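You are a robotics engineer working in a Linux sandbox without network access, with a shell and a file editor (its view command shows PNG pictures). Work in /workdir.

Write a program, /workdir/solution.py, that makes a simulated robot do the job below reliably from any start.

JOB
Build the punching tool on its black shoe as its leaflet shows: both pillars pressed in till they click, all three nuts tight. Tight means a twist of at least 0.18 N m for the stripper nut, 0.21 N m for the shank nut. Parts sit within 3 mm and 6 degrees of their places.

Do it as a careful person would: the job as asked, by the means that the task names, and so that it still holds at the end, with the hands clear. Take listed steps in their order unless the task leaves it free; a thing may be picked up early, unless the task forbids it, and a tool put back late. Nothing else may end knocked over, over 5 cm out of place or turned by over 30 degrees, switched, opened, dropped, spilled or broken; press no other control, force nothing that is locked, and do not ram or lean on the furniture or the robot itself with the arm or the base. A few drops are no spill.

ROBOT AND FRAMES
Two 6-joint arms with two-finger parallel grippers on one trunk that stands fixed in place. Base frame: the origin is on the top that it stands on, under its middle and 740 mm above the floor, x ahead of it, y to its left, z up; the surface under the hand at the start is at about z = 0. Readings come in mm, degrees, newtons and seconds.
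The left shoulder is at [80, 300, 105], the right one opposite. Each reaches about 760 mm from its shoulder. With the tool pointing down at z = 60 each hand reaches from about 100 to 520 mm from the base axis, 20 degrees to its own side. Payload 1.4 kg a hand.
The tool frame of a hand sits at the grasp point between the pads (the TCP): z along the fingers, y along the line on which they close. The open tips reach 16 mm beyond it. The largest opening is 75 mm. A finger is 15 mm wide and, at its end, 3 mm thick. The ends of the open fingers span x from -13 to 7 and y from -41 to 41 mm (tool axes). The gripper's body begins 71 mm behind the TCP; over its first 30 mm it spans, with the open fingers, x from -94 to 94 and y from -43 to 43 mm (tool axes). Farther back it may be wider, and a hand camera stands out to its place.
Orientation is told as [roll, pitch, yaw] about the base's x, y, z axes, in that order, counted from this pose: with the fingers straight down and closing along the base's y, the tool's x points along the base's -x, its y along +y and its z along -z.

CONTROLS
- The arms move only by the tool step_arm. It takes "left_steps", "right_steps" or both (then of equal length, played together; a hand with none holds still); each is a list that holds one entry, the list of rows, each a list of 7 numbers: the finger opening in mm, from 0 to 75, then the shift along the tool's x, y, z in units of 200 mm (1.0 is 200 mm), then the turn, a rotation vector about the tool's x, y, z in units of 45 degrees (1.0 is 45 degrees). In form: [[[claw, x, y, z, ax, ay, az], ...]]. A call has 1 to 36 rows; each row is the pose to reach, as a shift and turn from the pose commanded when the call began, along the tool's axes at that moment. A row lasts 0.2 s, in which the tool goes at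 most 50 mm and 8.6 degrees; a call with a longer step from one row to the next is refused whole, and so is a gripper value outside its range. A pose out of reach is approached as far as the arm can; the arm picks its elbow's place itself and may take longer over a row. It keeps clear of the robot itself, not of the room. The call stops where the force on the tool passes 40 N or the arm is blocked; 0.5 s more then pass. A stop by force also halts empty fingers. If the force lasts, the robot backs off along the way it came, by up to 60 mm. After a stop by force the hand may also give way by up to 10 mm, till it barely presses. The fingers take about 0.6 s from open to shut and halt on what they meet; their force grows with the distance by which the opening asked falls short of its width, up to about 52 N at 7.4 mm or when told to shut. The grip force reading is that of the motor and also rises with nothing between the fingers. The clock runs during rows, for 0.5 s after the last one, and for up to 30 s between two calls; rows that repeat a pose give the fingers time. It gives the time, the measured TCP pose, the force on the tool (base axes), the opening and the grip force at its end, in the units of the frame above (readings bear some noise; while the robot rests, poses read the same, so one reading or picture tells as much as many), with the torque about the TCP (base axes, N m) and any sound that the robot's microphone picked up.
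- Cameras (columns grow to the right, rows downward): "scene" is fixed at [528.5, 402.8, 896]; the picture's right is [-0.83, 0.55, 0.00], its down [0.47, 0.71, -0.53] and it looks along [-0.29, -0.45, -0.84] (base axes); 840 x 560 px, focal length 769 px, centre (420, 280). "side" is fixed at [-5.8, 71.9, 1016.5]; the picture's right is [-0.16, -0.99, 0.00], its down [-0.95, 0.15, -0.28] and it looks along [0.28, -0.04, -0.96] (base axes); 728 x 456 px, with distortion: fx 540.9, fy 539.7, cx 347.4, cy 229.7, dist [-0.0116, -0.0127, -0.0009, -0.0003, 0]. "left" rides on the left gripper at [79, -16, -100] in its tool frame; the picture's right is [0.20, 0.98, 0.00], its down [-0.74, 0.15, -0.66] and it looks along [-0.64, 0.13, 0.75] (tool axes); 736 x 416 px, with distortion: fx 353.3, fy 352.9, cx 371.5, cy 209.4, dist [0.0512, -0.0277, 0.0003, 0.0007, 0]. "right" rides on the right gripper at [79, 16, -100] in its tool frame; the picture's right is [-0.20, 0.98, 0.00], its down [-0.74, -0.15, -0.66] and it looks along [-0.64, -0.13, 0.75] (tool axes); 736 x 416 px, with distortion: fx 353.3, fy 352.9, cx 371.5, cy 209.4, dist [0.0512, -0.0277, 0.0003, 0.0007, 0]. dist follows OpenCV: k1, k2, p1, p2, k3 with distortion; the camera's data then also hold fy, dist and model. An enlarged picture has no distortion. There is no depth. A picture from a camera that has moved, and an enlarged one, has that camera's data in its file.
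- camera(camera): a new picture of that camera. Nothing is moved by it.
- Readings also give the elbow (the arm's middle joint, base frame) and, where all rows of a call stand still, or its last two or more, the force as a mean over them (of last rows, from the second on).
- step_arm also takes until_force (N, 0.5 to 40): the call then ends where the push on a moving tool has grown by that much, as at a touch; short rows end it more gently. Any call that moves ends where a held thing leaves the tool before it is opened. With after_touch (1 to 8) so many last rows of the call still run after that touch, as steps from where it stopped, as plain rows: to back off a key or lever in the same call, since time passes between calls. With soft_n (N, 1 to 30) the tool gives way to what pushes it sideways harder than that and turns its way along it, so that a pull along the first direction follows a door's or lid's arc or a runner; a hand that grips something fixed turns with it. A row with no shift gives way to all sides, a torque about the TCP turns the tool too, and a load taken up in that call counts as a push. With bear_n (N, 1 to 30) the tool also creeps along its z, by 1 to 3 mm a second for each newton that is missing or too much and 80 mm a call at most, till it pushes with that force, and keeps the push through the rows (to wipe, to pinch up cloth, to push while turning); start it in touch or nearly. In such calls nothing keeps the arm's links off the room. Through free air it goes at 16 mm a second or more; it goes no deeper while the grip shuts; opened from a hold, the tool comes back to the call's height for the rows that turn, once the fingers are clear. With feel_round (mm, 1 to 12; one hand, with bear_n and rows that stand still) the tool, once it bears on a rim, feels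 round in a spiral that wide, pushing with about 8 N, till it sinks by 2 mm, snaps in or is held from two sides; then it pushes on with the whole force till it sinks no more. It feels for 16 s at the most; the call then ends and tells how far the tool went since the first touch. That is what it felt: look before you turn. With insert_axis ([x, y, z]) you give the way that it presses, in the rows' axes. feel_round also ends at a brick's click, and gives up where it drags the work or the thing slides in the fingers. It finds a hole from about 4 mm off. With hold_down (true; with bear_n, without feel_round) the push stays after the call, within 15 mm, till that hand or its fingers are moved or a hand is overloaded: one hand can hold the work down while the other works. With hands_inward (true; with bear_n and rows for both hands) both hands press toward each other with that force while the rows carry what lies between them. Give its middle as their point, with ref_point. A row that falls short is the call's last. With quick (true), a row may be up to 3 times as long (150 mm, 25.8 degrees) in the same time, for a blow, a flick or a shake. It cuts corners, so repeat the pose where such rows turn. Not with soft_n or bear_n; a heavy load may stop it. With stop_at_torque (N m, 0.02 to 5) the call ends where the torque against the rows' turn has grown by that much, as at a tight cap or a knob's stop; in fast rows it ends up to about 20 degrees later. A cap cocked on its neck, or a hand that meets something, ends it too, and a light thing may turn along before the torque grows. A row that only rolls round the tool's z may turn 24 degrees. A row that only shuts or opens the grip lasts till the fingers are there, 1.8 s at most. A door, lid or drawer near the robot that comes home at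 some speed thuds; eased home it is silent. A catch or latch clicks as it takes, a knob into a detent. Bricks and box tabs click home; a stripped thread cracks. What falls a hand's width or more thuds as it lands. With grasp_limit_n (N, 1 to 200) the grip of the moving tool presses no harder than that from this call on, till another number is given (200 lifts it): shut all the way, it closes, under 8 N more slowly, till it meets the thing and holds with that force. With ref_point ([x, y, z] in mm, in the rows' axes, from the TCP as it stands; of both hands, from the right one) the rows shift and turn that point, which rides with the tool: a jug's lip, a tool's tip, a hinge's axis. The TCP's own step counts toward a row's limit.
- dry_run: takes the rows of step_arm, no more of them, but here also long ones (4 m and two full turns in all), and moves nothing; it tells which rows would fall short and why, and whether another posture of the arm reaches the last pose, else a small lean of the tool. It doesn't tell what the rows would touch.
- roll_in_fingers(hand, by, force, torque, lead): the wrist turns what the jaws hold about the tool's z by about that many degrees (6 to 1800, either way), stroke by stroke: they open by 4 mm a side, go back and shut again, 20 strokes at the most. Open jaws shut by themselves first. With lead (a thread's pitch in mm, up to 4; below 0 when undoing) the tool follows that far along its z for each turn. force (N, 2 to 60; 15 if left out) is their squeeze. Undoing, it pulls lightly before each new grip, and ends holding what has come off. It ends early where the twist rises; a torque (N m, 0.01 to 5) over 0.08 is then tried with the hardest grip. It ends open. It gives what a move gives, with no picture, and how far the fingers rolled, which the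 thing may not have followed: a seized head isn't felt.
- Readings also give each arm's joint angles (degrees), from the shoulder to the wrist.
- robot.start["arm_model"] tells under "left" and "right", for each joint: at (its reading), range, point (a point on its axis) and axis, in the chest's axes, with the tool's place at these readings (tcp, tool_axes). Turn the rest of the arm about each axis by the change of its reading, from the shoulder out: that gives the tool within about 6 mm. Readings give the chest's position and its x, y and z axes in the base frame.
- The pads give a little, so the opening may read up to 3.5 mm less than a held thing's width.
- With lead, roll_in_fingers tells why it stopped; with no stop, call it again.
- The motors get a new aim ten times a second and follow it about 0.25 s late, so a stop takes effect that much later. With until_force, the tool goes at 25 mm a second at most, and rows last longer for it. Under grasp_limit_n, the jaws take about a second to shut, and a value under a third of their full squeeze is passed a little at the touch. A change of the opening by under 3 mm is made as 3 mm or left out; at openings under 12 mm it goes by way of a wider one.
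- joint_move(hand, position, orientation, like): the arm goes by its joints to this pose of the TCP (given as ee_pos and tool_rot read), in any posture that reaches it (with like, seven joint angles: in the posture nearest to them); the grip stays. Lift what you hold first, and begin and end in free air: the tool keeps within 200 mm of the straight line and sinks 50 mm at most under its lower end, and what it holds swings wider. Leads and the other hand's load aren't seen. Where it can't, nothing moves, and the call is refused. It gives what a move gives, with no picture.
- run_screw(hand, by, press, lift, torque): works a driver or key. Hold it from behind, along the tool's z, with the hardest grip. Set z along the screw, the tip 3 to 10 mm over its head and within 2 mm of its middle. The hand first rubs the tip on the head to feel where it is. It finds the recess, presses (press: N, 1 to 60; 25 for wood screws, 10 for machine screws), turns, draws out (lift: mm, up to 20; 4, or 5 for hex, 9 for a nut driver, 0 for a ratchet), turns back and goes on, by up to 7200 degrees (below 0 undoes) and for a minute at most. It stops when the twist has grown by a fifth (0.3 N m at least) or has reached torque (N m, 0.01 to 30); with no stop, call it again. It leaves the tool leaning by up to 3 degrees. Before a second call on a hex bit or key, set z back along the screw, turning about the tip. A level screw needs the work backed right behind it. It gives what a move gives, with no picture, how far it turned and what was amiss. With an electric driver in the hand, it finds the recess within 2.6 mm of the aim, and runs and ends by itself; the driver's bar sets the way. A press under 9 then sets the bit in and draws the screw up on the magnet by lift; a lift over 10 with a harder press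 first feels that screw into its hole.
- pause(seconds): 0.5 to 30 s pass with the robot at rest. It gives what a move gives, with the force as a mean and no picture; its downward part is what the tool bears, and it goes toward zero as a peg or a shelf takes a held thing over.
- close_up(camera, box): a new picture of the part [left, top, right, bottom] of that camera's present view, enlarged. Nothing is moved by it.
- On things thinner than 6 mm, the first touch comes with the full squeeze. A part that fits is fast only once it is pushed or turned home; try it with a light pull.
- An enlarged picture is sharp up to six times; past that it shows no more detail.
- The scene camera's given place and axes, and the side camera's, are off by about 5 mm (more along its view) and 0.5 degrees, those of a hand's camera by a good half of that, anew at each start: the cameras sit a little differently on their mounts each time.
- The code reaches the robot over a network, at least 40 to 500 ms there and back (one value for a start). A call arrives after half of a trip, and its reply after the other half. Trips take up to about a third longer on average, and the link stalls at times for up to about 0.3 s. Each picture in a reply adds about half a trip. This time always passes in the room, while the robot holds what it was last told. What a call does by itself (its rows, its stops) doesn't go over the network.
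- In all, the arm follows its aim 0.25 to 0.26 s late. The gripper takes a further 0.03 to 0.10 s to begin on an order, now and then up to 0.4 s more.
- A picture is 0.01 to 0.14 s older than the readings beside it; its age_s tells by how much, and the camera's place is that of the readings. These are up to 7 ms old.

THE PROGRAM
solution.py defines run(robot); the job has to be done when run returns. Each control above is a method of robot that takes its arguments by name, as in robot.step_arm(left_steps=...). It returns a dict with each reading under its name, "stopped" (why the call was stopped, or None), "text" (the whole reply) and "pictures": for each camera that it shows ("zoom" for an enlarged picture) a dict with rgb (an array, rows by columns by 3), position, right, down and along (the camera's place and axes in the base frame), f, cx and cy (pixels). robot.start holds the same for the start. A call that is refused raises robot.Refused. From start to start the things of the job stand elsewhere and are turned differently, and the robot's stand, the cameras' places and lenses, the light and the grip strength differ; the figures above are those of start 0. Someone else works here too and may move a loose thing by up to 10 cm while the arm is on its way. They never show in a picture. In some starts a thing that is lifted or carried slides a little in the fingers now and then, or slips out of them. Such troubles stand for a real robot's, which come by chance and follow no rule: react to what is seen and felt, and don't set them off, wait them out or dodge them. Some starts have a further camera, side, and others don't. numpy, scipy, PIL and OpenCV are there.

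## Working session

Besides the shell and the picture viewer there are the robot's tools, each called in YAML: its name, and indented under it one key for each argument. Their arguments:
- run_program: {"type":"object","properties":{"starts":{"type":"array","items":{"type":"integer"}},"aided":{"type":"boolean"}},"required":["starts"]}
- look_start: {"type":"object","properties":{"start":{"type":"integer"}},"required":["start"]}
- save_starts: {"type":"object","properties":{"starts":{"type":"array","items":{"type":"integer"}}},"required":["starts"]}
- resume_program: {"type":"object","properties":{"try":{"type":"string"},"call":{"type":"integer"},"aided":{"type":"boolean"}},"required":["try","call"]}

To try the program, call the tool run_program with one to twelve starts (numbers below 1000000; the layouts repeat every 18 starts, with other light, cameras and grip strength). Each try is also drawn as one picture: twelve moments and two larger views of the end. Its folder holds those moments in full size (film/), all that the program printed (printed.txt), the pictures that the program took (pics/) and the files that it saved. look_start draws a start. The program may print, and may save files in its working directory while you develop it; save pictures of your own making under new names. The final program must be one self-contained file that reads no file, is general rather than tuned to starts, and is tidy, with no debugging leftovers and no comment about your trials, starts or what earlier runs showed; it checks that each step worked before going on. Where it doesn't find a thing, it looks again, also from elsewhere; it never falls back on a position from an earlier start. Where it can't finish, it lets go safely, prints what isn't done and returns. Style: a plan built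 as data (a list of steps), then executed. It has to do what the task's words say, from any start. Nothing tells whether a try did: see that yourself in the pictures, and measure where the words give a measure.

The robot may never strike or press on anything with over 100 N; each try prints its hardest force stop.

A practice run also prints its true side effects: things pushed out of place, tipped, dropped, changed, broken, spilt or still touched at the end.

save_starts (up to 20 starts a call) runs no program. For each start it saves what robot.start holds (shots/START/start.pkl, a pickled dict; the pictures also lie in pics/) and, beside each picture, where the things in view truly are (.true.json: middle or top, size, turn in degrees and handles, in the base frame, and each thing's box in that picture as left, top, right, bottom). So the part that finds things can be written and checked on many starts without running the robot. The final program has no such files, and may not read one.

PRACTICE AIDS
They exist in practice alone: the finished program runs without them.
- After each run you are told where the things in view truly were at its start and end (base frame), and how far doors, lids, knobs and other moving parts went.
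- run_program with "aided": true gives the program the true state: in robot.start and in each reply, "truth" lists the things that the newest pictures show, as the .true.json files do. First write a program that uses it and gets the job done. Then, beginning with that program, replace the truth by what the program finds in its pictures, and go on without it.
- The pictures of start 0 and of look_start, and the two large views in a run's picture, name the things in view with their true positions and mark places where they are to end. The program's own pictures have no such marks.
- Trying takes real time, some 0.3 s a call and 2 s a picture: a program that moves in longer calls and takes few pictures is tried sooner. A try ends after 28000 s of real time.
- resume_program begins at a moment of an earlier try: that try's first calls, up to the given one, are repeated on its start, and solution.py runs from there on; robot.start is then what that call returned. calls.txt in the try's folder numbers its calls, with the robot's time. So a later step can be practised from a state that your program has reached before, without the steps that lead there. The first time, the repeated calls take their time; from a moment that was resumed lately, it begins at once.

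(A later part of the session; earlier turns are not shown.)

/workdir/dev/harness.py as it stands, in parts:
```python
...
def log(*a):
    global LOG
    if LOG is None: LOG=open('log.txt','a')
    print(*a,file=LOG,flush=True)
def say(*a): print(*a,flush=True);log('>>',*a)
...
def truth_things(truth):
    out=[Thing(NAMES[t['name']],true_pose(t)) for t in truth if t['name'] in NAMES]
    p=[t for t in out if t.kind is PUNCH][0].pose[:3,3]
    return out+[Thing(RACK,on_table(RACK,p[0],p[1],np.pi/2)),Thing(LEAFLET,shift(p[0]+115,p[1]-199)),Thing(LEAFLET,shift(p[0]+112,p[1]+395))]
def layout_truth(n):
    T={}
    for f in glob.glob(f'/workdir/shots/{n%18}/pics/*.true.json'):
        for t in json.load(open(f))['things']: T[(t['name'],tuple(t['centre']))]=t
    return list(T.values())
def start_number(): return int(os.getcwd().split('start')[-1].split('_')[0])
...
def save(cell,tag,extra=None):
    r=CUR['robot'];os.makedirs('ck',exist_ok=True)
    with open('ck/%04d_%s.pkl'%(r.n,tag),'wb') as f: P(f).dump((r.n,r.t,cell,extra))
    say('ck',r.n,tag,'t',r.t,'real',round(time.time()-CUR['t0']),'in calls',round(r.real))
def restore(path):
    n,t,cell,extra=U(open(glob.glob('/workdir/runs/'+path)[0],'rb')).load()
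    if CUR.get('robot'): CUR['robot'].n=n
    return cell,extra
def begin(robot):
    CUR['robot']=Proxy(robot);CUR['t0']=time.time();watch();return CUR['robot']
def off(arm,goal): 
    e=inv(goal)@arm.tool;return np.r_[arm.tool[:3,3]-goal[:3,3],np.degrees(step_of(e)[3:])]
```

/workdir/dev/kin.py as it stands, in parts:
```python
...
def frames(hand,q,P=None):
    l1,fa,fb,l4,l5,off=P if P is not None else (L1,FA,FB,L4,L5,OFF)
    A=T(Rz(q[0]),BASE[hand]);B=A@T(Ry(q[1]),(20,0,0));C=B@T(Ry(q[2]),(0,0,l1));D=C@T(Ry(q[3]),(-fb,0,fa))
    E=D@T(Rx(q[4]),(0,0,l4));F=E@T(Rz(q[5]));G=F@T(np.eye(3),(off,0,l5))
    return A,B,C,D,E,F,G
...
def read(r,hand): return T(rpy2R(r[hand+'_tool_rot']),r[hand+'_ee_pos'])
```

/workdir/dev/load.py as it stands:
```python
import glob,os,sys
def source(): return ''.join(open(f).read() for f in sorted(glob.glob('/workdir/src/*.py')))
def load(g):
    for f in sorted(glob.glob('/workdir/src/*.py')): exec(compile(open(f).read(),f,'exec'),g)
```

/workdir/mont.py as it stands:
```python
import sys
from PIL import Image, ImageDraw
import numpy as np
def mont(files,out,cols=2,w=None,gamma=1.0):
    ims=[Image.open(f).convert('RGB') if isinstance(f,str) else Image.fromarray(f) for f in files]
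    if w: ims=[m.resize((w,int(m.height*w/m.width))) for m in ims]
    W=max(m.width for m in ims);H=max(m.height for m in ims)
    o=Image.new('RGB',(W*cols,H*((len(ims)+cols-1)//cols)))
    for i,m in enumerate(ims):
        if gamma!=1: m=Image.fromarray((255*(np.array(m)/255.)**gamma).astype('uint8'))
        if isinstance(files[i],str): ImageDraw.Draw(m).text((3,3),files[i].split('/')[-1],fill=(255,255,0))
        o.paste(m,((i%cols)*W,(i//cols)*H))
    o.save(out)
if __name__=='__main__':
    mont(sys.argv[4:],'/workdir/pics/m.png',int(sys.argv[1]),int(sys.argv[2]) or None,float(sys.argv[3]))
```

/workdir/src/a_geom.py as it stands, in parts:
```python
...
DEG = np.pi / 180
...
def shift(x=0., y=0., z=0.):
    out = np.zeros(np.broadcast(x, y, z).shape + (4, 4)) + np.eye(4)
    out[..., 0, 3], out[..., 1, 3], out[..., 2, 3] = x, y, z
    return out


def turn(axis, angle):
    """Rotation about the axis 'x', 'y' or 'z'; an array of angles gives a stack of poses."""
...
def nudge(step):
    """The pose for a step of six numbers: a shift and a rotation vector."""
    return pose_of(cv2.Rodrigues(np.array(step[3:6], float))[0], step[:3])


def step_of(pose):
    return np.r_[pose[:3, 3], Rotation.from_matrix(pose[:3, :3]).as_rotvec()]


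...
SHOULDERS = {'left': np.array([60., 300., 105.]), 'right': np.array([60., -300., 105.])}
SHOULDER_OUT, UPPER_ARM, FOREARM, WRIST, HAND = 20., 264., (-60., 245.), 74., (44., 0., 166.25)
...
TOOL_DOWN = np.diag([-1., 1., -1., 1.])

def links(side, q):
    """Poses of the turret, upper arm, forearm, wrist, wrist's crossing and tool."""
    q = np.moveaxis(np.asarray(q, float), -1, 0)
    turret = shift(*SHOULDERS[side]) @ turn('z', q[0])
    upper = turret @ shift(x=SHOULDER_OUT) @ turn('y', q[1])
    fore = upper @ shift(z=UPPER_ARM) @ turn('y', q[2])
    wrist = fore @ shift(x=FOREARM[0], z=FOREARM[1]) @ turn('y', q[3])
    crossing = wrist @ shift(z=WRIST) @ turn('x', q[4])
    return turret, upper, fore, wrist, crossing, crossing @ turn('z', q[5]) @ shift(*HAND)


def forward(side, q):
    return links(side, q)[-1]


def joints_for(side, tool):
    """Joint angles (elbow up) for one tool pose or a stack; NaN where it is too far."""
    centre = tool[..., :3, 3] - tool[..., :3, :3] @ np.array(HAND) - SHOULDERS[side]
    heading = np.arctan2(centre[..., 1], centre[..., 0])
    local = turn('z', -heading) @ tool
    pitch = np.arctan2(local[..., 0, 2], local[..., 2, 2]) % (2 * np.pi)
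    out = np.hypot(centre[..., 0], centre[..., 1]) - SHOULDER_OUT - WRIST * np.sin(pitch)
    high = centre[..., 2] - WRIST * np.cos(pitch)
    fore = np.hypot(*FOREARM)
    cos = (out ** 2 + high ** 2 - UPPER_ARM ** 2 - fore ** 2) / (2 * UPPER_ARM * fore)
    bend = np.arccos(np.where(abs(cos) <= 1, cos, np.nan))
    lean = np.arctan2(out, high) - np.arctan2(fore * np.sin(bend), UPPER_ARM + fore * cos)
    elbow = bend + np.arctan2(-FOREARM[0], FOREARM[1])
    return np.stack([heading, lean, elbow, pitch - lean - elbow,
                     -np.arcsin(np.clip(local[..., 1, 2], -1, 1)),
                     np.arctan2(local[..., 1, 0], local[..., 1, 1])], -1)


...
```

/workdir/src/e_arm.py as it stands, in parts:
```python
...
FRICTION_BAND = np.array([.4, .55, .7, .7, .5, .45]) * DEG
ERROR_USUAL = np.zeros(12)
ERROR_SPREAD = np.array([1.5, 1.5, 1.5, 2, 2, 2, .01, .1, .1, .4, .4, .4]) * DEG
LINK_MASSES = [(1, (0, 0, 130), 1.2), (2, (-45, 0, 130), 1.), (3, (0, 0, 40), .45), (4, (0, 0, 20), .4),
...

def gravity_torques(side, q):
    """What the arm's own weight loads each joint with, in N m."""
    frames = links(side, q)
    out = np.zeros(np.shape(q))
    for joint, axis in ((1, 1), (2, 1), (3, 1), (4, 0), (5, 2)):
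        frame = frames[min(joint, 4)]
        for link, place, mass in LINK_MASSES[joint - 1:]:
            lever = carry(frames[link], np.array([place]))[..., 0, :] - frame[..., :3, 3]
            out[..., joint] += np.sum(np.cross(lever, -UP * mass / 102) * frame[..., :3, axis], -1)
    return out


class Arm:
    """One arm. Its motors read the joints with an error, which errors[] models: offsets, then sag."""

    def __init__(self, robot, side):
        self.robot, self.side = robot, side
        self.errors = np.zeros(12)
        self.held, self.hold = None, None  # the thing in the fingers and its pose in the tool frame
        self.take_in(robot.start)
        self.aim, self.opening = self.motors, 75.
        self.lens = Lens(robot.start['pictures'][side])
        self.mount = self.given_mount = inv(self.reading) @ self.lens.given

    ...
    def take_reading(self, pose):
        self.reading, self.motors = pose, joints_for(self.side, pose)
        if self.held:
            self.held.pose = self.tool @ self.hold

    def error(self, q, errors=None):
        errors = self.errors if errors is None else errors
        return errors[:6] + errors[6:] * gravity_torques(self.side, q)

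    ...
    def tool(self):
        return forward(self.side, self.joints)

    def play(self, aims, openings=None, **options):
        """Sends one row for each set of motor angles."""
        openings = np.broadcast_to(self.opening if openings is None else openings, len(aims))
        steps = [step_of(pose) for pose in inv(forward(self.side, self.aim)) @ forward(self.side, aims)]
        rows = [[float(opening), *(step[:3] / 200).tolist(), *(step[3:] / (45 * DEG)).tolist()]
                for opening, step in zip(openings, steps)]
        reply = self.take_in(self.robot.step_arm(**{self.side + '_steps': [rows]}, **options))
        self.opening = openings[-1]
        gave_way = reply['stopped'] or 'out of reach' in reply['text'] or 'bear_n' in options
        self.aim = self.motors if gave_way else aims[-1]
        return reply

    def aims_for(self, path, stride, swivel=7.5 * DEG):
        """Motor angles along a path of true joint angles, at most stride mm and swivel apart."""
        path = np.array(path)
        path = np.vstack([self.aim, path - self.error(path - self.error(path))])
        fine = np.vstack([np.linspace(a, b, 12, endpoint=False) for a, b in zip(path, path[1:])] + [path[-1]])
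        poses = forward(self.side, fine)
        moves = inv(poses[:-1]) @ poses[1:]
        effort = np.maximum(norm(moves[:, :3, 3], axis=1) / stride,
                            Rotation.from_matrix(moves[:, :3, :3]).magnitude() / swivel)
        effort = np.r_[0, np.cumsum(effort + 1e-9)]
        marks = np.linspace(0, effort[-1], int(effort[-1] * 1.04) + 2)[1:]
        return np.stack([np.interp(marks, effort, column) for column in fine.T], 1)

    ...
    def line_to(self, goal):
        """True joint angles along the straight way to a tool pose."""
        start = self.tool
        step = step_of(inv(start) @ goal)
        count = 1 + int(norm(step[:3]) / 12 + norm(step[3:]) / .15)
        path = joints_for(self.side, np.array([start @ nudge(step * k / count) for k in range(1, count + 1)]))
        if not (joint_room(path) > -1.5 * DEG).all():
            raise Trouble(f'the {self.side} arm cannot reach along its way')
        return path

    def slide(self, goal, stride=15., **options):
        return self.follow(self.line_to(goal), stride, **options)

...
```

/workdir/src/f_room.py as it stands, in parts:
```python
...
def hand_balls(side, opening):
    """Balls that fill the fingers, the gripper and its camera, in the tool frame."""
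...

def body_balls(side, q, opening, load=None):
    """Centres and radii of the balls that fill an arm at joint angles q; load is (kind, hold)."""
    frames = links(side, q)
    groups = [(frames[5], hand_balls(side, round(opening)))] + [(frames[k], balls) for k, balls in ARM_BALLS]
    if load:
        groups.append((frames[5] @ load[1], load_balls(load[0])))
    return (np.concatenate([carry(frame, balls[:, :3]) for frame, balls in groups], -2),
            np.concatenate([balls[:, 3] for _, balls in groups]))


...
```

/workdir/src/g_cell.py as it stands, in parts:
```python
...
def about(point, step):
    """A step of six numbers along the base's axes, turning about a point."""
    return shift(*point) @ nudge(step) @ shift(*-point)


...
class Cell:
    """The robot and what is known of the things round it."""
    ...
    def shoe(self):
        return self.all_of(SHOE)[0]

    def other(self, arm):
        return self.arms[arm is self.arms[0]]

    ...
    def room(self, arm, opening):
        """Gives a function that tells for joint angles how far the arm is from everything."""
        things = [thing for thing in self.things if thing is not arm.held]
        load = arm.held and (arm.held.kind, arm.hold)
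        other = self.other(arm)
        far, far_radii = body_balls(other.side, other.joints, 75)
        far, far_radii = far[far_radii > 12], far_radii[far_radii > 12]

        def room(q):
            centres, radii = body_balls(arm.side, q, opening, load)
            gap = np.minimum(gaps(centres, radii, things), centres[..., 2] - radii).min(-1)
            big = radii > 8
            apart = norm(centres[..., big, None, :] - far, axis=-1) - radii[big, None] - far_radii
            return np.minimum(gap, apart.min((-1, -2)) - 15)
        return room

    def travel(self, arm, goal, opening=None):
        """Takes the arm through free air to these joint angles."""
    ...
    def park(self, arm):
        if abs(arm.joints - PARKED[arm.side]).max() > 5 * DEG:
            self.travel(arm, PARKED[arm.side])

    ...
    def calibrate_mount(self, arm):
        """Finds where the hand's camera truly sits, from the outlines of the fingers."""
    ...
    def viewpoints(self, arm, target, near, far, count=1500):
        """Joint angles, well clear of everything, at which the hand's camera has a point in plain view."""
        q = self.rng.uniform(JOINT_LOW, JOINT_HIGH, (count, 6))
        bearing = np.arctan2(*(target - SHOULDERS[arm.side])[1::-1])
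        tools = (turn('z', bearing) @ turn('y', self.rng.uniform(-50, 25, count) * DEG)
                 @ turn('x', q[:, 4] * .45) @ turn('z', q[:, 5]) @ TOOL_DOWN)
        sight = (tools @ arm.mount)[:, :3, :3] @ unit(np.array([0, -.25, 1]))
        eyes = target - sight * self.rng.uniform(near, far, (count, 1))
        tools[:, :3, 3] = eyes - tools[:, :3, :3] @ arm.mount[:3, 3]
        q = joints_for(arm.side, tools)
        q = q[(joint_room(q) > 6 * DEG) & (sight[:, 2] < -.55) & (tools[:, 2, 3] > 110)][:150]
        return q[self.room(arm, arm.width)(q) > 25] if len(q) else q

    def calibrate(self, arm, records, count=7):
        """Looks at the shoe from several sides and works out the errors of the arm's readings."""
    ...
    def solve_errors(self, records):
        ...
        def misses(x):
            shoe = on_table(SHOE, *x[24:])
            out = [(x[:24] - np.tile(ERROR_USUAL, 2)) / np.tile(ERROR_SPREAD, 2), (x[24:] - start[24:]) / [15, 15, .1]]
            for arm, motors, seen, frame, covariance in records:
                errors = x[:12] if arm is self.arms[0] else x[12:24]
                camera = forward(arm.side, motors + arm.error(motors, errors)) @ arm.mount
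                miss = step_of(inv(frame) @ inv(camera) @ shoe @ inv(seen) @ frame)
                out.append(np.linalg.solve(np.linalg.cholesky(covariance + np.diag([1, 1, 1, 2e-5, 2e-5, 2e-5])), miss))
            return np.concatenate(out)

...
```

```bash
cd /workdir/dev; cat > cal1.py <<'E'
from harness import *
for k in (0,7,13):
    c,rec=restore(f'006_start{k}/ck/*cal.pkl')
    S=[t for t in truth_things(layout_truth(k)) if t.kind is SHOE][0].pose
    print(k)
    prev={}
    for arm,m,seen,frame,C in rec:
        W=S@inv(seen)@inv(arm.mount);q=joints_for(arm.side,W)
        Wc=c.shoe.pose@inv(seen)@inv(arm.mount);pred=forward(arm.side,m+arm.error(m))
        d=np.sign(m-prev.get(arm.side,m));prev[arm.side]=m
        print(arm.side[0],np.degrees(m).round(0),'dq',np.degrees(q-m),'g',gravity_torques(arm.side,m)[1:].round(1),d.astype(int),'res',Wc[:3,3]-pred[:3,3],np.degrees(step_of(Wc@inv(pred))[3:]))
E
python cal1.py
```

```text
0
l [-31.  28.  70.  79.  32.  -8.] dq [-0.11  0.86 -1.48  1.51 -2.05 -1.86] g [ 8.9  5.2  0.  -0.3  0. ] [0 0 0 0 0 0] res [ 0.24 -2.12  1.89] [ 0.63 -0.42  0.33]
l [-59.  31.  62.  79.  -7.  -8.] dq [-0.25  1.08 -1.07  1.59 -1.93 -1.54] g [ 9.4  5.2  0.2  0.1 -0. ] [-1  1 -1 -1 -1 -1] res [-1.69 -2.2  -0.05] [ 0.44 -0.47  0.03]
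l [-62.   1. 106.  46. -11. -29.] dq [ 0.07  0.65 -0.19  1.07 -1.87 -1.14] g [6.  5.8 0.7 0.1 0. ] [-1 -1  1 -1 -1 -1] res [ 0.19 -0.45 -0.71] [ 0.09 -0.58  0.14]
l [-27.  -5. 119.  37.  40. -41.] dq [-0.33  0.57 -1.04  1.99 -2.18 -1.65] g [ 5.1  5.7  0.6 -0.3  0. ] [ 1 -1  1 -1  1 -1] res [-1.2  -2.09  1.64] [ 0.61 -0.13  0.22]
l [-41.  13.  94.  54.  17. -97.] dq [ 0.69  1.84 -2.46  3.14 -1.08 -1.  ] g [ 7.5  5.7  0.5 -0.2  0. ] [-1  1 -1  1 -1 -1] res [ 2.96 -0.07  1.39] [0.46 0.77 0.3 ]
l [ -68.   29.   65.   79.  -22. -109.] dq [-0.1   1.03 -0.67  1.57 -2.   -1.66] g [9.2 5.3 0.2 0.2 0. ] [-1  1 -1  1 -1 -1] res [-0.83 -0.6  -1.41] [ 0.54 -0.57  0.24]
l [ -45.  -16.  137.   13.   10. -105.] dq [-0.09  0.61 -0.42  1.75 -1.82 -0.97] g [ 3.8  6.1  1.1 -0.1  0. ] [ 1 -1  1 -1  1  1] res [-1.34 -0.69 -0.34] [ 0.29 -0.4  -0.03]
l [-80.  15.  97.  58. -41.  48.] dq [ 0.35  0.68 -0.02  0.91 -1.35 -1.07] g [ 7.5  5.3  0.2  0.4 -0. ] [-1  1 -1  1 -1  1] res [ 0.07  0.75 -1.6 ] [ 0.17 -0.13  0.09]
l [-50.  -3. 115.  35.   8.  62.] dq [ 0.15  0.53 -0.22  1.33 -1.35 -1.02] g [ 5.5  6.   0.8 -0.  -0. ] [ 1 -1  1 -1  1  1] res [-1.05 -0.54 -0.11] [-0.05 -0.21 -0.11]
l [-72. -10. 132.  20. -29.  98.] dq [ 0.51  0.42  0.34  0.66 -0.97 -0.53] g [ 4.4  5.9  0.9  0.3 -0. ] [-1 -1  1 -1 -1  1] res [ 0.04  0.68 -1.68] [-0.14 -0.15 -0.28]
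l [-35.  20.  76.  74.  25.  92.] dq [-0.13  0.91 -1.27  1.74 -1.6  -1.5 ] g [ 8.1  5.4  0.3 -0.2 -0. ] [ 1  1 -1  1  1 -1] res [-1.12 -2.22  1.89] [ 0.29 -0.09  0.04]
l [-70.  36.  65.  80. -24.  99.] dq [ 0.42  1.13 -1.11  1.54 -1.02 -1.26] g [10.   5.1 -0.   0.3  0. ] [-1  1 -1  1 -1  1] res [ 0.3  -0.43 -0.96] [0.13 0.23 0.32]
r [ 18. -11. 115.  58. -30.  17.] dq [ 1.13 -1.49  0.96 -1.39  2.04 -1.04] g [ 4.   5.6  0.4  0.3 -0. ] [0 0 0 0 0 0] res [-0.19  0.75  1.01] [-0.2  -0.2  -0.33]
r [ 47.   0. 107.  55.   4.  -6.] dq [ 1.41 -0.64  0.64 -1.08  2.11 -1.02] g [ 5.6  5.6  0.4 -0.   0. ] [ 1  1 -1 -1  1 -1] res [-0.51  0.44 -0.11] [-0.19 -0.12 -0.2 ]
r [ 80.  12. 100.  78.  43. -46.] dq [ 1.29  0.83 -0.54 -0.13  1.51 -0.2 ] g [ 6.5  4.9 -0.3 -0.4  0. ] [ 1  1 -1  1  1 -1] res [ 0.34  0.54 -1.27] [-0.15 -0.23 -0.37]
r [ 80. -14. 140.  32.  46. -54.] dq [ 1.89  0.45 -0.35  0.6   2.19 -0.28] g [ 3.3  5.3  0.5 -0.4  0. ] [-1 -1  1 -1  1 -1] res [-0.2  -0.58 -0.42] [-0.31 -0.04  0.21]
r [ 59.  -6. 120.  49.  17. -98.] dq [ 1.92 -0.14  0.24 -0.53  2.36 -0.78] g [ 4.7  5.6  0.5 -0.2  0. ] [-1  1 -1  1 -1 -1] res [-1.37  0.58 -0.43] [-0.42 -0.2   0.09]
r [  32.  -21.  126.   48.  -15. -105.] dq [ 1.62 -1.38  1.03 -1.17  2.23 -1.09] g [2.9 5.9 0.7 0.1 0. ] [-1 -1  1 -1 -1 -1] res [-1.28  0.35 -0.19] [-0.03 -0.22  0.  ]
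r [  50.   17.   84.   80.    4. -108.] dq [ 1.39 -0.42  0.55 -1.16  1.95 -0.66] g [ 7.5  5.2 -0.  -0.1 -0. ] [ 1  1 -1  1  1 -1] res [-0.41  0.61 -0.07] [-0.49 -0.24 -0.43]
r [ 18.  21.  83.  83. -35. -51.] dq [ 0.95 -1.33  1.3  -2.02  1.54 -1.47] g [ 7.9  5.  -0.2  0.3 -0. ] [-1  1 -1  1 -1  1] res [0.44 1.87 1.27] [-0.21 -0.15  0.1 ]
r [40. 19. 78. 82. -3. 62.] dq [ 1.1  -0.65  0.59 -1.28  1.8  -1.22] g [ 7.7  5.1  0.   0.1 -0. ] [ 1 -1 -1 -1  1  1] res [0.82 1.13 0.4 ] [-0.36 -0.11 -0.19]
r [67. 14. 85. 82. 26. 94.] dq [ 1.53  0.09  0.14 -0.71  1.97 -0.63] g [ 7.1  5.1 -0.  -0.2 -0. ] [ 1 -1  1 -1  1  1] res [-0.28  0.74 -1.19] [-0.32 -0.41 -0.13]
r [ 48. -19. 130.  39.  11. 100.] dq [ 2.17 -0.79  0.69 -0.88  2.75 -0.89] g [ 3.3  5.9  0.8 -0.  -0. ] [-1 -1  1 -1 -1  1] res [-1.44  1.03 -0.5 ] [-0.09 -0.43  0.13]
r [ 26. -23. 136.  34. -20.  83.] dq [ 1.84 -1.57  0.97 -1.11  2.63 -0.92] g [ 2.7  5.9  0.8  0.2 -0. ] [-1 -1  1 -1 -1 -1] res [-1.09  1.47  0.12] [-0.13 -0.33 -0.13]
7
l [-44. -19. 120.  64.  24.  24.] dq [-0.41  1.13 -0.8   0.72 -3.55 -0.8 ] g [ 2.8  5.5  0.3 -0.2  0. ] [0 0 0 0 0 0] res [ 0.49 -0.09  0.47] [ 0.02 -0.28  0.31]
l [-54.  16.  92.  77.  18.  -2.] dq [-0.64  1.51 -1.99  1.39 -4.07 -1.17] g [ 7.2  5.  -0.2 -0.2  0. ] [-1  1 -1  1 -1 -1] res [ 0.76 -1.55  0.63] [ 0.66 -0.59  0.31]
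l [-77.  13.  92.  78. -10. -31.] dq [-0.32  1.48 -1.27  1.24 -3.58 -0.73] g [ 6.8  5.  -0.1  0.1 -0. ] [-1 -1  1  1 -1 -1] res [-0.76 -0.29 -1.03] [ 0.5  -0.22  0.26]
l [-61. -26. 129.  50.   8. -27.] dq [-0.76  1.43 -0.84  1.05 -3.83 -0.57] g [ 2.3  5.8  0.7 -0.1  0. ] [ 1 -1  1 -1  1  1] res [-0.87 -0.56 -0.05] [ 0.32 -0.35 -0.08]
l [-34.   4. 112.  66.  36. -47.] dq [-0.95  1.17 -1.56  1.19 -3.8  -1.07] g [ 5.6  5.  -0.1 -0.4  0. ] [ 1  1 -1  1  1 -1] res [-0.39 -1.28  0.95] [ 0.56 -0.22 -0.13]
l [-35. -26. 133.  53.  32. -87.] dq [-0.62  1.39 -0.85  0.8  -3.49 -0.7 ] g [ 2.1  5.7  0.5 -0.3  0. ] [-1 -1  1 -1 -1 -1] res [ 0.1  -0.3   0.18] [ 0.12 -0.09 -0.01]
l [ -67.  -17.  121.   59.   -3. -109.] dq [-0.51  1.43 -0.85  1.09 -3.63 -0.61] g [ 3.3  5.6  0.5 -0.   0. ] [-1  1 -1  1 -1 -1] res [-0.81 -0.32 -0.79] [ 0.35 -0.19  0.07]
l [-53.   9.  98.  77.  12. -88.] dq [-0.66  1.07 -1.21  0.99 -3.59 -0.79] g [ 6.3  5.1 -0.1 -0.2 -0. ] [ 1  1 -1  1  1  1] res [-0.89 -0.95  0.27] [ 0.15 -0.33 -0.02]
l [ -9.  -0. 130.  69.  60.  -3.] dq [-1.31  0.69 -1.07 -0.05 -3.24 -1.99] g [ 4.2  4.2 -0.5 -0.5  0. ] [ 1 -1  1 -1  1  1] res [ 0.08 -1.7   0.97] [ 0.26 -0.05 -0.17]
l [-72.   1. 101.  75.   2.  65.] dq [-0.42  1.2  -0.94  0.97 -3.6  -0.74] g [ 5.4  5.2  0.1  0.  -0. ] [-1  1 -1  1 -1  1] res [-0.9  -0.16 -0.2 ] [ 0.22 -0.27  0.21]
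l [-95. -21. 125.  62. -23.  46.] dq [ 0.14  0.8  -0.08  0.49 -3.26  0.22] g [ 2.6  5.5  0.3  0.3 -0. ] [-1 -1  1 -1 -1 -1] res [-0.24  1.1  -1.32] [ 0.13 -0.13 -0.12]
l [-37. -10. 108.  78.  28. 104.] dq [-1.01  0.93 -0.91  0.62 -3.41 -1.28] g [ 3.8  5.2  0.1 -0.2 -0. ] [ 1  1 -1  1  1  1] res [-1.26 -1.66  1.24] [-0.03 -0.25  0.08]
r [ 40.  14.  93.  79. -38. -51.] dq [ 1.32 -1.94  1.83 -3.42  1.62 -0.79] g [ 7.   5.  -0.2  0.3 -0. ] [0 0 0 0 0 0] res [0.27 0.76 1.09] [-0.18 -0.26 -0.28]
r [ 64.  19.  83.  78. -12. -28.] dq [ 1.61 -0.96  1.02 -2.54  1.63 -0.97] g [ 7.8  5.1 -0.   0.1 -0. ] [ 1  1 -1 -1  1  1] res [ 0.25 -0.13  0.31] [-0.13 -0.06 -0.2 ]
r [ 82.  18.  87.  74.  14. -10.] dq [ 1.98  0.37 -0.53 -1.11  1.67 -0.71] g [ 7.6  5.1 -0.  -0.1  0. ] [ 1 -1  1 -1  1  1] res [-0.47 -0.23 -0.46] [-0.38 -0.03 -0.04]
r [ 63.  -8. 112.  59. -12. -32.] dq [ 2.81 -0.93  0.55 -1.96  2.77 -0.29] g [ 4.4  5.6  0.4  0.1 -0. ] [-1 -1  1 -1 -1 -1] res [-1.39  0.3  -0.34] [-0.1  -0.4   0.03]
r [ 45.  -6. 107.  68. -31.  10.] dq [ 2.13 -1.86  1.31 -2.69  2.08 -0.55] g [ 4.6  5.4  0.2  0.3 -0. ] [-1  1 -1  1 -1  1] res [-1.47  0.69 -0.03] [-0.01 -0.31  0.06]
r [ 64. -11. 114.  56.  -9.  42.] dq [ 2.29 -0.89  0.41 -1.68  2.42 -0.69] g [ 4.1  5.7  0.5  0.1 -0. ] [ 1 -1  1 -1  1  1] res [ 0.31 -0.27 -0.19] [ 0.08 -0.12 -0.02]
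r [ 59.  16.  83.  80. -13.  58.] dq [ 1.85 -0.42  0.02 -1.7   1.71 -0.99] g [ 7.3  5.1  0.   0.2 -0. ] [-1  1 -1  1 -1  1] res [-0.24  1.75  1.24] [-0.47  0.05  0.06]
r [ 33.  11.  99.  77. -44.  72.] dq [ 1.21 -2.01  2.05 -3.45  1.35 -1.18] g [ 6.5  5.  -0.2  0.4 -0. ] [-1 -1  1 -1 -1  1] res [-0.62  1.14  0.09] [-0.03 -0.1   0.03]
r [ 47. -11. 120.  52. -28.  83.] dq [ 2.03 -1.6   0.89 -2.15  2.42 -0.56] g [ 4.1  5.6  0.5  0.3 -0. ] [ 1 -1  1 -1  1  1] res [ 0.13  0.67 -0.02] [-0.12 -0.22 -0.22]
r [ 76.   7.  92.  75.  10. 114.] dq [ 1.96  0.24 -0.74 -0.9   1.54 -0.73] g [ 6.4  5.3  0.2 -0.  -0. ] [ 1  1 -1  1  1  1] res [0.1  0.64 0.7 ] [-0.21  0.25 -0.06]
r [ 83. -22. 135.  38.  12. -83.] dq [ 3.14 -0.03 -0.12 -1.    3.21 -0.02] g [ 2.8  5.9  0.7 -0.2  0. ] [ 1 -1  1 -1  1 -1] res [ 0.7  -1.07 -1.4 ] [ 0.23 -0.14 -0.04]
r [  63.    7.   94.   75.  -11. -106.] dq [ 2.38 -0.56  0.28 -1.93  2.09 -0.38] g [6.3 5.3 0.1 0.1 0. ] [-1  1 -1  1 -1 -1] res [-1.34  1.06  0.36] [-0.4  -0.23 -0.06]
13
l [-52.  33.  60.  63.  18. -21.] dq [-0.21 -1.13  1.33 -1.29  1.06  0.98] g [10.1  5.6  0.6 -0.2  0. ] [0 0 0 0 0 0] res [ 0.74 -0.34  1.75] [0.35 0.09 0.09]
l [-70.  43.  48.  69. -19.  -7.] dq [-0.58 -0.77  1.22 -1.26  1.09  0.35] g [11.   5.5  0.5  0.2 -0. ] [-1  1 -1  1 -1  1] res [-0.6  -1.22  0.67] [ 0.11 -0.1   0.35]
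l [-84.  30.  83.  46. -46.  35.] dq [-0.91  0.04  0.19 -0.04  1.07 -0.27] g [ 9.6  5.6  0.4  0.4 -0. ] [-1 -1  1 -1 -1  1] res [-1.84  0.19 -1.15] [ 0.17 -0.23  0.2 ]
l [-84.  51.  43.  79. -48.  74.] dq [-0.46  0.31 -0.35  0.07  1.85 -0.03] g [11.5  5.2  0.1  0.5 -0. ] [-1  1 -1  1 -1  1] res [ 0.14 -0.68 -0.94] [0.17 0.12 0.25]
l [-73.  33.  70.  55. -25.  93.] dq [-0.79 -0.54  0.78 -0.94  1.18  0.54] g [10.2  5.7  0.5  0.3 -0. ] [ 1 -1  1 -1  1  1] res [-1.85 -1.34  0.41] [ 0.16 -0.14 -0.08]
l [-57.  43.  45.  74.   7.  95.] dq [-0.53 -1.95  3.27 -2.66  0.97  0.77] g [11.   5.4  0.5 -0.  -0. ] [ 1  1 -1  1  1  1] res [-0.95 -1.03  0.92] [ 0.19 -0.26  0.02]
l [-59.  25.  81.  44.   4.  59.] dq [-0.35 -0.96  1.1  -1.15  0.93  0.96] g [ 9.3  5.9  0.7  0.  -0. ] [-1 -1  1 -1 -1 -1] res [0.8  0.27 0.87] [ 0.35 -0.09  0.12]
l [-74.  15. 106.  20. -28. 101.] dq [-0.41 -0.75  0.44 -0.31  1.4   0.7 ] g [ 8.   5.9  0.9  0.3 -0. ] [-1 -1  1 -1 -1  1] res [1.1  0.76 0.79] [0.11 0.26 0.03]
l [-44.  18. 106.  15.  31. -85.] dq [-0.26 -1.25  0.89 -0.59  0.95  1.35] g [ 8.4  5.8  0.9 -0.3  0. ] [ 1  1 -1 -1  1 -1] res [-0.32 -0.53  1.91] [ 0.41  0.1  -0.19]
l [ -65.   31.   66.   57.  -13. -102.] dq [-0.44 -0.87  1.4  -1.5   1.17  0.78] g [10.1  5.8  0.7  0.1  0. ] [-1  1 -1  1 -1 -1] res [ 0.3  -0.88 -0.41] [ 0.09 -0.02  0.07]
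l [ -45.   52.   37.   77.   27. -100.] dq [-0.37 -0.88  1.12 -1.13  0.71  0.91] g [11.7  5.3  0.4 -0.3  0. ] [ 1  1 -1  1  1  1] res [ 0.48 -2.84  1.04] [ 0.85  0.11 -0.01]
l [ -69.   11.  113.    9.  -20. -104.] dq [-0.54 -0.86  0.93 -0.99  0.98  1.  ] g [7.6 6.  1.1 0.1 0. ] [-1 -1  1 -1 -1 -1] res [ 0.31  0.38 -0.13] [ 0.05 -0.02 -0.08]
r [-13. -22. 122.  66. -32.   9.] dq [ 0.96  1.76 -0.99  1.19  0.61  0.74] g [ 2.4  5.5  0.3  0.3 -0. ] [0 0 0 0 0 0] res [-0.37  0.4   0.41] [-0.26  0.05 -0.15]
r [ 17.   9.  90.  79.  -4. -15.] dq [-0.78  2.33 -2.77  3.18  0.01 -1.28] g [ 6.4  5.1 -0.   0.  -0. ] [ 1  1 -1  1  1 -1] res [ 0.33 -0.11  0.41] [-0.09  0.03 -0.08]
r [ 45. -18. 124.  54.  26.  11.] dq [-1.85  2.22 -1.24  1.73 -0.35 -2.36] g [ 3.1  5.6  0.5 -0.2  0. ] [ 1 -1  1 -1  1  1] res [-0.19  0.42 -0.13] [-0.13  0.03 -0.16]
r [ 23. -23. 126.  49.   2.   8.] dq [-0.62  2.45 -1.25  1.97  0.21 -1.25] g [ 2.7  5.9  0.7 -0.  -0. ] [-1 -1  1 -1 -1 -1] res [-0.53  0.8  -0.11] [-0.23 -0.09 -0.07]
r [ 50.  16.  98.  74.  31. -18.] dq [-1.75  1.99 -2.52  2.64  0.06 -2.38] g [ 7.1  4.9 -0.3 -0.3  0. ] [ 1  1 -1  1  1 -1] res [ 1.22  0.74 -0.38] [-0.12  0.06 -0.09]
r [ 78. -10. 131.  69.  52. -34.] dq [-3.32  0.72 -0.22 -0.51  0.53 -4.94] g [ 3.3  4.7 -0.3 -0.5  0. ] [ 1 -1  1 -1  1 -1] res [ 0.5   0.02 -0.67] [-0.15 -0.2  -0.27]
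r [ 52. -26. 132.  53.  30. -71.] dq [-2.55  1.48 -0.45  0.85 -0.76 -3.47] g [ 2.2  5.7  0.5 -0.3  0. ] [-1 -1  1 -1 -1 -1] res [-0.58 -0.56 -0.06] [ 0.12 -0.11  0.15]
r [  30.    3.  100.   74.    7. -107.] dq [-0.97  2.2  -2.25  2.85 -0.05 -1.57] g [ 5.8  5.3  0.1 -0.1  0. ] [-1  1 -1  1 -1 -1] res [-0.35  1.05 -0.14] [-0.09  0.04  0.01]
r [  27.  -25.  132.   47.    2. -111.] dq [-0.92  2.49 -1.11  1.61  0.01 -1.52] g [ 2.4  5.9  0.7 -0.1  0. ] [-1 -1  1 -1 -1 -1] res [-0.14  0.84  0.04] [-0.09 -0.25 -0.05]
r [ -2. -17. 120.  60. -26. -85.] dq [ 0.44  1.86 -1.15  1.6   0.54 -0.05] g [3.2 5.6 0.4 0.2 0. ] [-1  1 -1  1 -1  1] res [-0.56  0.62  0.33] [-0.31 -0.16 -0.08]
r [ 9. 13. 91. 78. -9. 75.] dq [-0.85  2.39 -3.09  3.38 -0.38 -1.44] g [ 7.   5.1 -0.1  0.2 -0. ] [ 1  1 -1  1  1  1] res [ 0.98 -0.83  0.78] [ 0.34  0.07 -0.02]
r [ 41.  -6. 101.  74.  18. 105.] dq [-1.65  2.22 -2.01  2.72 -0.44 -2.23] g [ 4.6  5.4  0.3 -0.1 -0. ] [ 1 -1  1 -1  1  1] res [-0.47  0.42  0.37] [-0.02  0.38 -0.01]
```

```bash
cd /workdir/dev; cat > cal2.py <<'E'
from harness import *
D=[]
for k in (0,7,13):
    c,rec=restore(f'006_start{k}/ck/*cal.pkl')
    S=[t for t in truth_things(layout_truth(k)) if t.kind is SHOE][0].pose
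    for a in c.arms:
        R=[r for r in rec if r[0] is a];m=np.array([r[1] for r in R]);d=np.sign(np.diff(m,axis=0,prepend=m[:1]))
        D.append((a,R,m,d,S))
groups={'off':(6,2*DEG),'tilt':(2,1.5*DEG),'shift':(3,4),'sag':(5,.3*DEG),'back':(6,.3*DEG),'scale':(6,.01),'mrot':(3,.3*DEG),'mpos':(3,1.5),'ecc':(12,.4*DEG)}
def model(a,m,d,p):
    g=lambda n:p.get(n,np.zeros(groups[n][0]))
    q=m+g('off')+np.r_[0,g('sag')]*gravity_torques(a.side,m)+g('back')*d+g('scale')*(m-np.radians([0,0,90,60,0,0]))+g('ecc')[:6]*np.sin(m)+g('ecc')[6:]*np.cos(m)
    B=about(SHOULDERS[a.side]*[1,1,0],np.r_[g('shift'),g('tilt'),0])
    return B@forward(a.side,q)@a.mount@nudge(np.r_[g('mpos'),g('mrot')])
def res(a,R,cams,S):
    out=[]
    for r,cam in zip(R,cams):
        out.append(step_of(inv(r[3])@inv(cam)@S@inv(r[2])@r[3]))
    return np.array(out)
def solve(a,R,m,d,S,names,idx):
    sp=np.concatenate([np.full(groups[n][0],groups[n][1]) for n in names])
    def un(x):
        x=x*sp;o={};i=0
        for n in names:o[n]=x[i:i+groups[n][0]];i+=groups[n][0]
        return o
    L=[inv(np.linalg.cholesky(R[i][4]+np.diag([.1,.1,.1,2e-6,2e-6,2e-6]))) for i in idx]
    def f(x):
        r=res(a,[R[i] for i in idx],model(a,m[idx],d[idx],un(x)),S)
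        return np.r_[x,np.concatenate([l@e for l,e in zip(L,r)])]
    return un(least_squares(f,np.zeros(len(sp)),loss='soft_l1',f_scale=2,max_nfev=10).x)
for names in (['off'],['off','tilt'],['off','tilt','shift'],['off','tilt','shift','sag'],['off','tilt','shift','sag','back'],['off','tilt','shift','sag','mrot'],['off','tilt','shift','sag','mrot','mpos'],['off','tilt','shift','sag','scale'],['off','tilt','shift','sag','ecc'],list(groups)):
    E=[];Ps=[]
    for a,R,m,d,S in D:
        for fold in range(3):
            te=np.arange(fold,12,3);tr=np.setdiff1d(np.arange(12),te)
            p=solve(a,R,m,d,S,names,tr);E.append(res(a,[R[i] for i in te],model(a,m[te],d[te],p),S))
        Ps.append(p)
    E=np.vstack(E);print(names,np.sqrt((E**2).mean(0))*[1,1,1,57.3,57.3,57.3])
    if len(names)==9 or names==['off','tilt','shift','sag']:
        for n in names:
            print('   ',n);print(np.array([p[n] for p in Ps])*(1 if n in('shift','mpos') else 57.3))
E
python cal2.py
```

```text
['off'] [1.9  1.87 2.31 0.48 0.52 0.28]
['off', 'tilt'] [1.77 1.79 2.01 0.35 0.52 0.19]
['off', 'tilt', 'shift'] [1.09 0.89 0.73 0.29 0.31 0.17]
['off', 'tilt', 'shift', 'sag'] [0.97 0.68 0.6  0.25 0.29 0.16]
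    off
[[ 0.04  0.06 -0.57  0.84 -0.78 -1.63]
 [ 0.44  0.73 -0.44 -1.76  1.09 -1.82]
 [-0.4   0.6   0.14  0.07 -2.87 -0.64]
 [ 0.25 -0.29 -0.62 -2.05  1.18 -2.47]
 [ 0.21 -0.82  0.   -1.68  1.72  1.23]
 [-0.81  0.15 -0.63  2.76 -0.08 -1.37]]
    tilt
[[ 0.78 -0.66]
 [-0.33 -0.87]
 [ 0.41 -0.62]
 [-0.46 -0.33]
 [ 1.38  0.3 ]
 [-0.22  0.25]]
    shift
[[ 4.8   1.57  2.27]
 [-2.96 -1.    2.21]
 [ 4.34 -1.16  3.64]
 [-8.32 -0.91  0.58]
 [-6.79  6.17  4.03]
 [ 8.73  2.66 -0.42]]
    sag
[[ 0.01  0.15  0.42  0.52 -0.05]
 [-0.05  0.16 -0.01  0.24 -0.01]
 [-0.04  0.08  0.55  0.06 -0.01]
 [ 0.01  0.09  0.5  -0.06 -0.  ]
 [-0.01  0.01  0.03  0.47  0.  ]
 [-0.07  0.09  0.43  0.09 -0.03]]
['off', 'tilt', 'shift', 'sag', 'back'] [0.77 0.67 0.78 0.27 0.29 0.14]
['off', 'tilt', 'shift', 'sag', 'mrot'] [0.99 0.72 0.5  0.22 0.25 0.14]
['off', 'tilt', 'shift', 'sag', 'mrot', 'mpos'] [1.11 0.76 0.79 0.21 0.25 0.15]
['off', 'tilt', 'shift', 'sag', 'scale'] [1.03 0.69 0.56 0.24 0.25 0.18]
['off', 'tilt', 'shift', 'sag', 'ecc'] [0.97 0.66 0.56 0.23 0.26 0.18]
['off', 'tilt', 'shift', 'sag', 'back', 'scale', 'mrot', 'mpos', 'ecc'] [0.86 0.63 0.57 0.24 0.25 0.15]
    off
[[ 0.5   0.07 -0.17  1.03 -0.97 -1.16]
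 [ 0.01 -0.11  0.32 -1.54  1.27 -1.79]
 [-0.63  0.77 -0.82  1.1  -2.61 -0.96]
 [ 0.54 -0.36 -0.3  -1.65  0.93 -1.75]
 [-0.05 -0.46 -0.13 -1.07  1.69  0.92]
 [-0.9  -0.16 -1.13  3.04  0.12 -1.22]]
    tilt
[[ 0.65 -0.31]
 [-0.34 -0.84]
 [ 0.21 -0.94]
 [-0.27 -0.84]
 [ 0.04 -0.62]
 [-0.34  0.62]]
    shift
[[ 1.34 -0.09  1.59]
 [-1.72  0.57  1.18]
 [ 6.68 -0.32 -0.52]
 [-3.15 -1.3  -1.52]
 [-1.92  2.5   0.82]
 [ 7.18  1.2  -1.49]]
    sag
[[ 0.03  0.03  0.06  0.01 -0.  ]
 [ 0.01  0.06  0.04  0.01 -0.  ]
 [ 0.   -0.01  0.26 -0.01 -0.  ]
 [ 0.03  0.    0.12  0.01  0.  ]
 [ 0.08  0.05 -0.04  0.08  0.  ]
 [-0.06  0.06  0.27 -0.07 -0.01]]
    back
[[-0.09 -0.03 -0.02  0.02  0.04  0.01]
 [-0.08  0.02  0.   -0.    0.05 -0.18]
 [-0.16  0.01 -0.05 -0.02 -0.06 -0.04]
 [-0.12 -0.06 -0.03  0.01 -0.02  0.01]
 [-0.11  0.01 -0.02  0.   -0.06 -0.05]
 [-0.09  0.03 -0.02 -0.05 -0.03 -0.04]]
    scale
[[ 0.07  0.01  0.11 -0.16 -0.03  0.02]
 [ 0.17 -0.    0.01 -0.16 -0.09  0.01]
 [ 0.1  -0.02  0.43  0.01 -0.11  0.06]
 [ 0.23  0.06  0.12 -0.23 -0.12 -0.09]
 [-0.02  0.04  0.2  -0.01 -0.57 -0.02]
 [ 0.12  0.01  0.29  0.1   0.24 -0.1 ]]
    mrot
[[-0.1   0.02  0.03]
 [-0.03  0.08  0.04]
 [-0.11  0.12  0.08]
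 [ 0.02 -0.02 -0.06]
 [-0.   -0.02 -0.02]
 [ 0.11 -0.07 -0.15]]
    mpos
[[-0.39  0.31  0.  ]
 [-0.18  0.24 -0.25]
 [-0.03 -0.54  0.11]
 [-0.12  0.13 -0.32]
 [ 0.24  0.26 -0.74]
 [ 0.4   0.02  0.7 ]]
    ecc
[[ 0.05  0.   -0.03 -0.01 -0.02  0.    0.03 -0.01 -0.05  0.08  0.03 -0.  ]
 [ 0.27  0.    0.07 -0.05 -0.08  0.14  0.15  0.02 -0.01  0.05 -0.17 -0.06]
 [ 0.05 -0.01  0.02  0.06 -0.1  -0.1   0.06  0.07 -0.22  0.03 -0.1  -0.08]
 [ 0.08  0.03  0.01 -0.08 -0.05 -0.   -0.06 -0.01 -0.07  0.08 -0.   -0.03]
 [ 0.01  0.01  0.05 -0.07 -0.25  0.   -0.02 -0.03 -0.1  -0.03 -0.01  0.  ]
 [ 0.13  0.   -0.02  0.11  0.11  0.11  0.12  0.01 -0.15  0.   -0.27  0.  ]]
```

```bash
cd /workdir; python - <<'E'
import re
def sub(p,*pairs):
    s=open(p).read()
    for a,b in zip(pairs[::2],pairs[1::2]):
        assert a in s,(p,a)
        s=s.replace(a,b)
    open(p,'w').write(s)
open('dev/ed.py','w').write('''def sub(p,*pairs):
    p='/workdir/'+p;s=open(p).read()
    for a,b in zip(pairs[::2],pairs[1::2]):
        assert a in s,(p,a)
        s=s.replace(a,b)
    open(p,'w').write(s)
def between(p,a,b,new):
    p='/workdir/'+p;s=open(p).read();i=s.index(a);j=s.index(b,i) if b else len(s)
    open(p,'w').write(s[:i]+new+s[j:])
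''')
sub('src/a_geom.py','def links(side, q)','def links(base, q)','shift(*SHOULDERS[side]) @ turn','base @ turn','def forward(side, q):\n    return links(side, q)','def forward(base, q):\n    return links(base, q)',
 'def joints_for(side, tool)','def joints_for(base, tool)',"    centre = tool[..., :3, 3] - tool[..., :3, :3] @ np.array(HAND) - SHOULDERS[side]\n","    tool = inv(base) @ tool\n    centre = tool[..., :3, 3] - tool[..., :3, :3] @ np.array(HAND)\n",
 '"""Poses of the turret, upper arm, forearm, wrist, wrist\'s crossing and tool."""','"""Poses of the turret, upper arm, forearm, wrist, wrist\'s crossing and tool of the arm on this base."""')
sub('src/f_room.py','def body_balls(side, q, opening, load=None)','def body_balls(arm, q, opening, load=None)','frames = links(side, q)','frames = links(arm.base, q)','hand_balls(side, round(opening)))]','hand_balls(arm.side, round(opening)))]')
sub('src/e_arm.py','def gravity_torques(side, q)','def gravity_torques(q)','frames = links(side, q)','frames = links(np.eye(4), q)',
 'for joint, axis in ((1, 1), (2, 1), (3, 1), (4, 0), (5, 2)):\n        frame = frames[min(joint, 4)]','for joint, axis in ((1, 1), (2, 1), (3, 1), (4, 0)):\n        frame = frames[joint]',
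 'ERROR_USUAL = np.zeros(12)\nERROR_SPREAD = np.array([1.5, 1.5, 1.5, 2, 2, 2, .01, .1, .1, .4, .4, .4]) * DEG',
 'ERROR_USUAL = np.r_[np.zeros(6), np.array([0, .05, .3, .2]) * DEG, np.zeros(5)]\nERROR_SPREAD = np.r_[np.array([.7, .7, .7, 2, 2, 2, .04, .05, .2, .2]) * DEG, 4, 4, 2, .6 * DEG, .6 * DEG]',
 '"""One arm. Its motors read the joints with an error, which errors[] models: offsets, then sag."""',
 '"""One arm. Its readings are off by errors: six joint offsets, four sags, its base\'s shift and lean."""',
 '        self.errors = np.zeros(12)\n','        self.errors, self.given_base = ERROR_USUAL, shift(*SHOULDERS[side])\n',
 'joints_for(self.side, pose)','joints_for(self.given_base, pose)',
 'return errors[:6] + errors[6:] * gravity_torques(self.side, q)','''return errors[:6] + np.r_[0, errors[6:10], 0] * gravity_torques(q)

    def base_for(self, errors):
        return self.given_base @ nudge(np.r_[errors[10:], 0])

    @property
    def base(self):
        return self.base_for(self.errors)''',
 'return forward(self.side, self.joints)','return forward(self.base, self.joints)',
 'inv(forward(self.side, self.aim)) @ forward(self.side, aims)','inv(forward(self.base, self.aim)) @ forward(self.base, aims)',
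 'forward(self.side, fine)','forward(self.base, fine)','path = joints_for(self.side,','path = joints_for(self.base,')
sub('src/g_cell.py','body_balls(other.side,','body_balls(other,','body_balls(arm.side,','body_balls(arm,','q = joints_for(arm.side, tools)','q = joints_for(arm.base, tools)',
 'x[24:]','x[30:]','x[:24]','x[:30]','start[24:]','start[30:]','x[:12]','x[:15]','x[12:24]','x[15:30]','forward(arm.side, motors +','forward(arm.base_for(errors), motors +','np.diag([1, 1, 1, 2e-5, 2e-5, 2e-5])','np.diag([.3, .3, .3, 8e-6, 8e-6, 8e-6])')
E
cat > solution.py <<'E'
import sys;sys.path.insert(0,'/workdir/dev')
from harness import *
def run(robot):
    robot=begin(robot);c=Cell(robot)
    c.things+=truth_things(layout_truth(start_number()));S=c.shoe.pose.copy()
    rec=[]
    for a in c.arms: c.calibrate_mount(a)
    c.park(c.arms[1])
    for a in c.arms:
        c.calibrate(a,rec,8);c.park(a)
    for a in c.arms: say(np.degrees(a.errors[:10]),a.errors[10:13],np.degrees(a.errors[13:]))
    say(step_of(inv(S)@c.shoe.pose)*[1,1,1,57.3,57.3,57.3])
    save(c,'cal',rec)
    a=c.arms[1];rng=np.random.default_rng(1)
    def goal(): return shift(300+rng.uniform(-5,5),-180+rng.uniform(-5,5),100+rng.uniform(-10,10))@turn('z',.5)@TOOL_DOWN
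    c.travel(a,joints_for(a.base,goal()))
    def mot(g): q=joints_for(a.base,g);return q-a.error(q-a.error(q))
    for method in('plain','iter','lead','dither1','dither2','dither3','slow'):
        E=[];t=robot.t
        for k in range(7):
            g=goal();m=mot(g)
            if method=='plain': a.slide(g)
            if method=='slow': a.slide(g,1.5)
            if method=='iter':
                a.slide(g)
                for i in range(3):
                    if norm(off(a,g)[:2])<.5:break
                    a.play((a.aim+m-a.motors)[None])
            if method=='lead':
                d=m-a.motors;a.play(np.linspace(a.aim,m+np.sign(d)*FRICTION_BAND*.35,3)[1:])
            if method.startswith('dither'):
                amp={'dither1':[1.5,-1.2,.9,-.7,.5,-.3,0],'dither2':[1.3,1.3,-1,-1,.7,.7,-.4,-.4,0],'dither3':[2.5,-2.2,1.9,-1.6,1.3,-1,.7,-.4,0]}[method]
                a.play(np.vstack([a.aims_for(a.line_to(g),15),m+np.outer(amp,FRICTION_BAND*[1,1,-1,1,1,1])]))
            E.append(off(a,g));log(method,E[-1],np.degrees(a.motors-m))
        say(method,np.mean(E,0),np.std(E,0),'s each',round((robot.t-t)/7,1))
E
```

```text
(no output)
```

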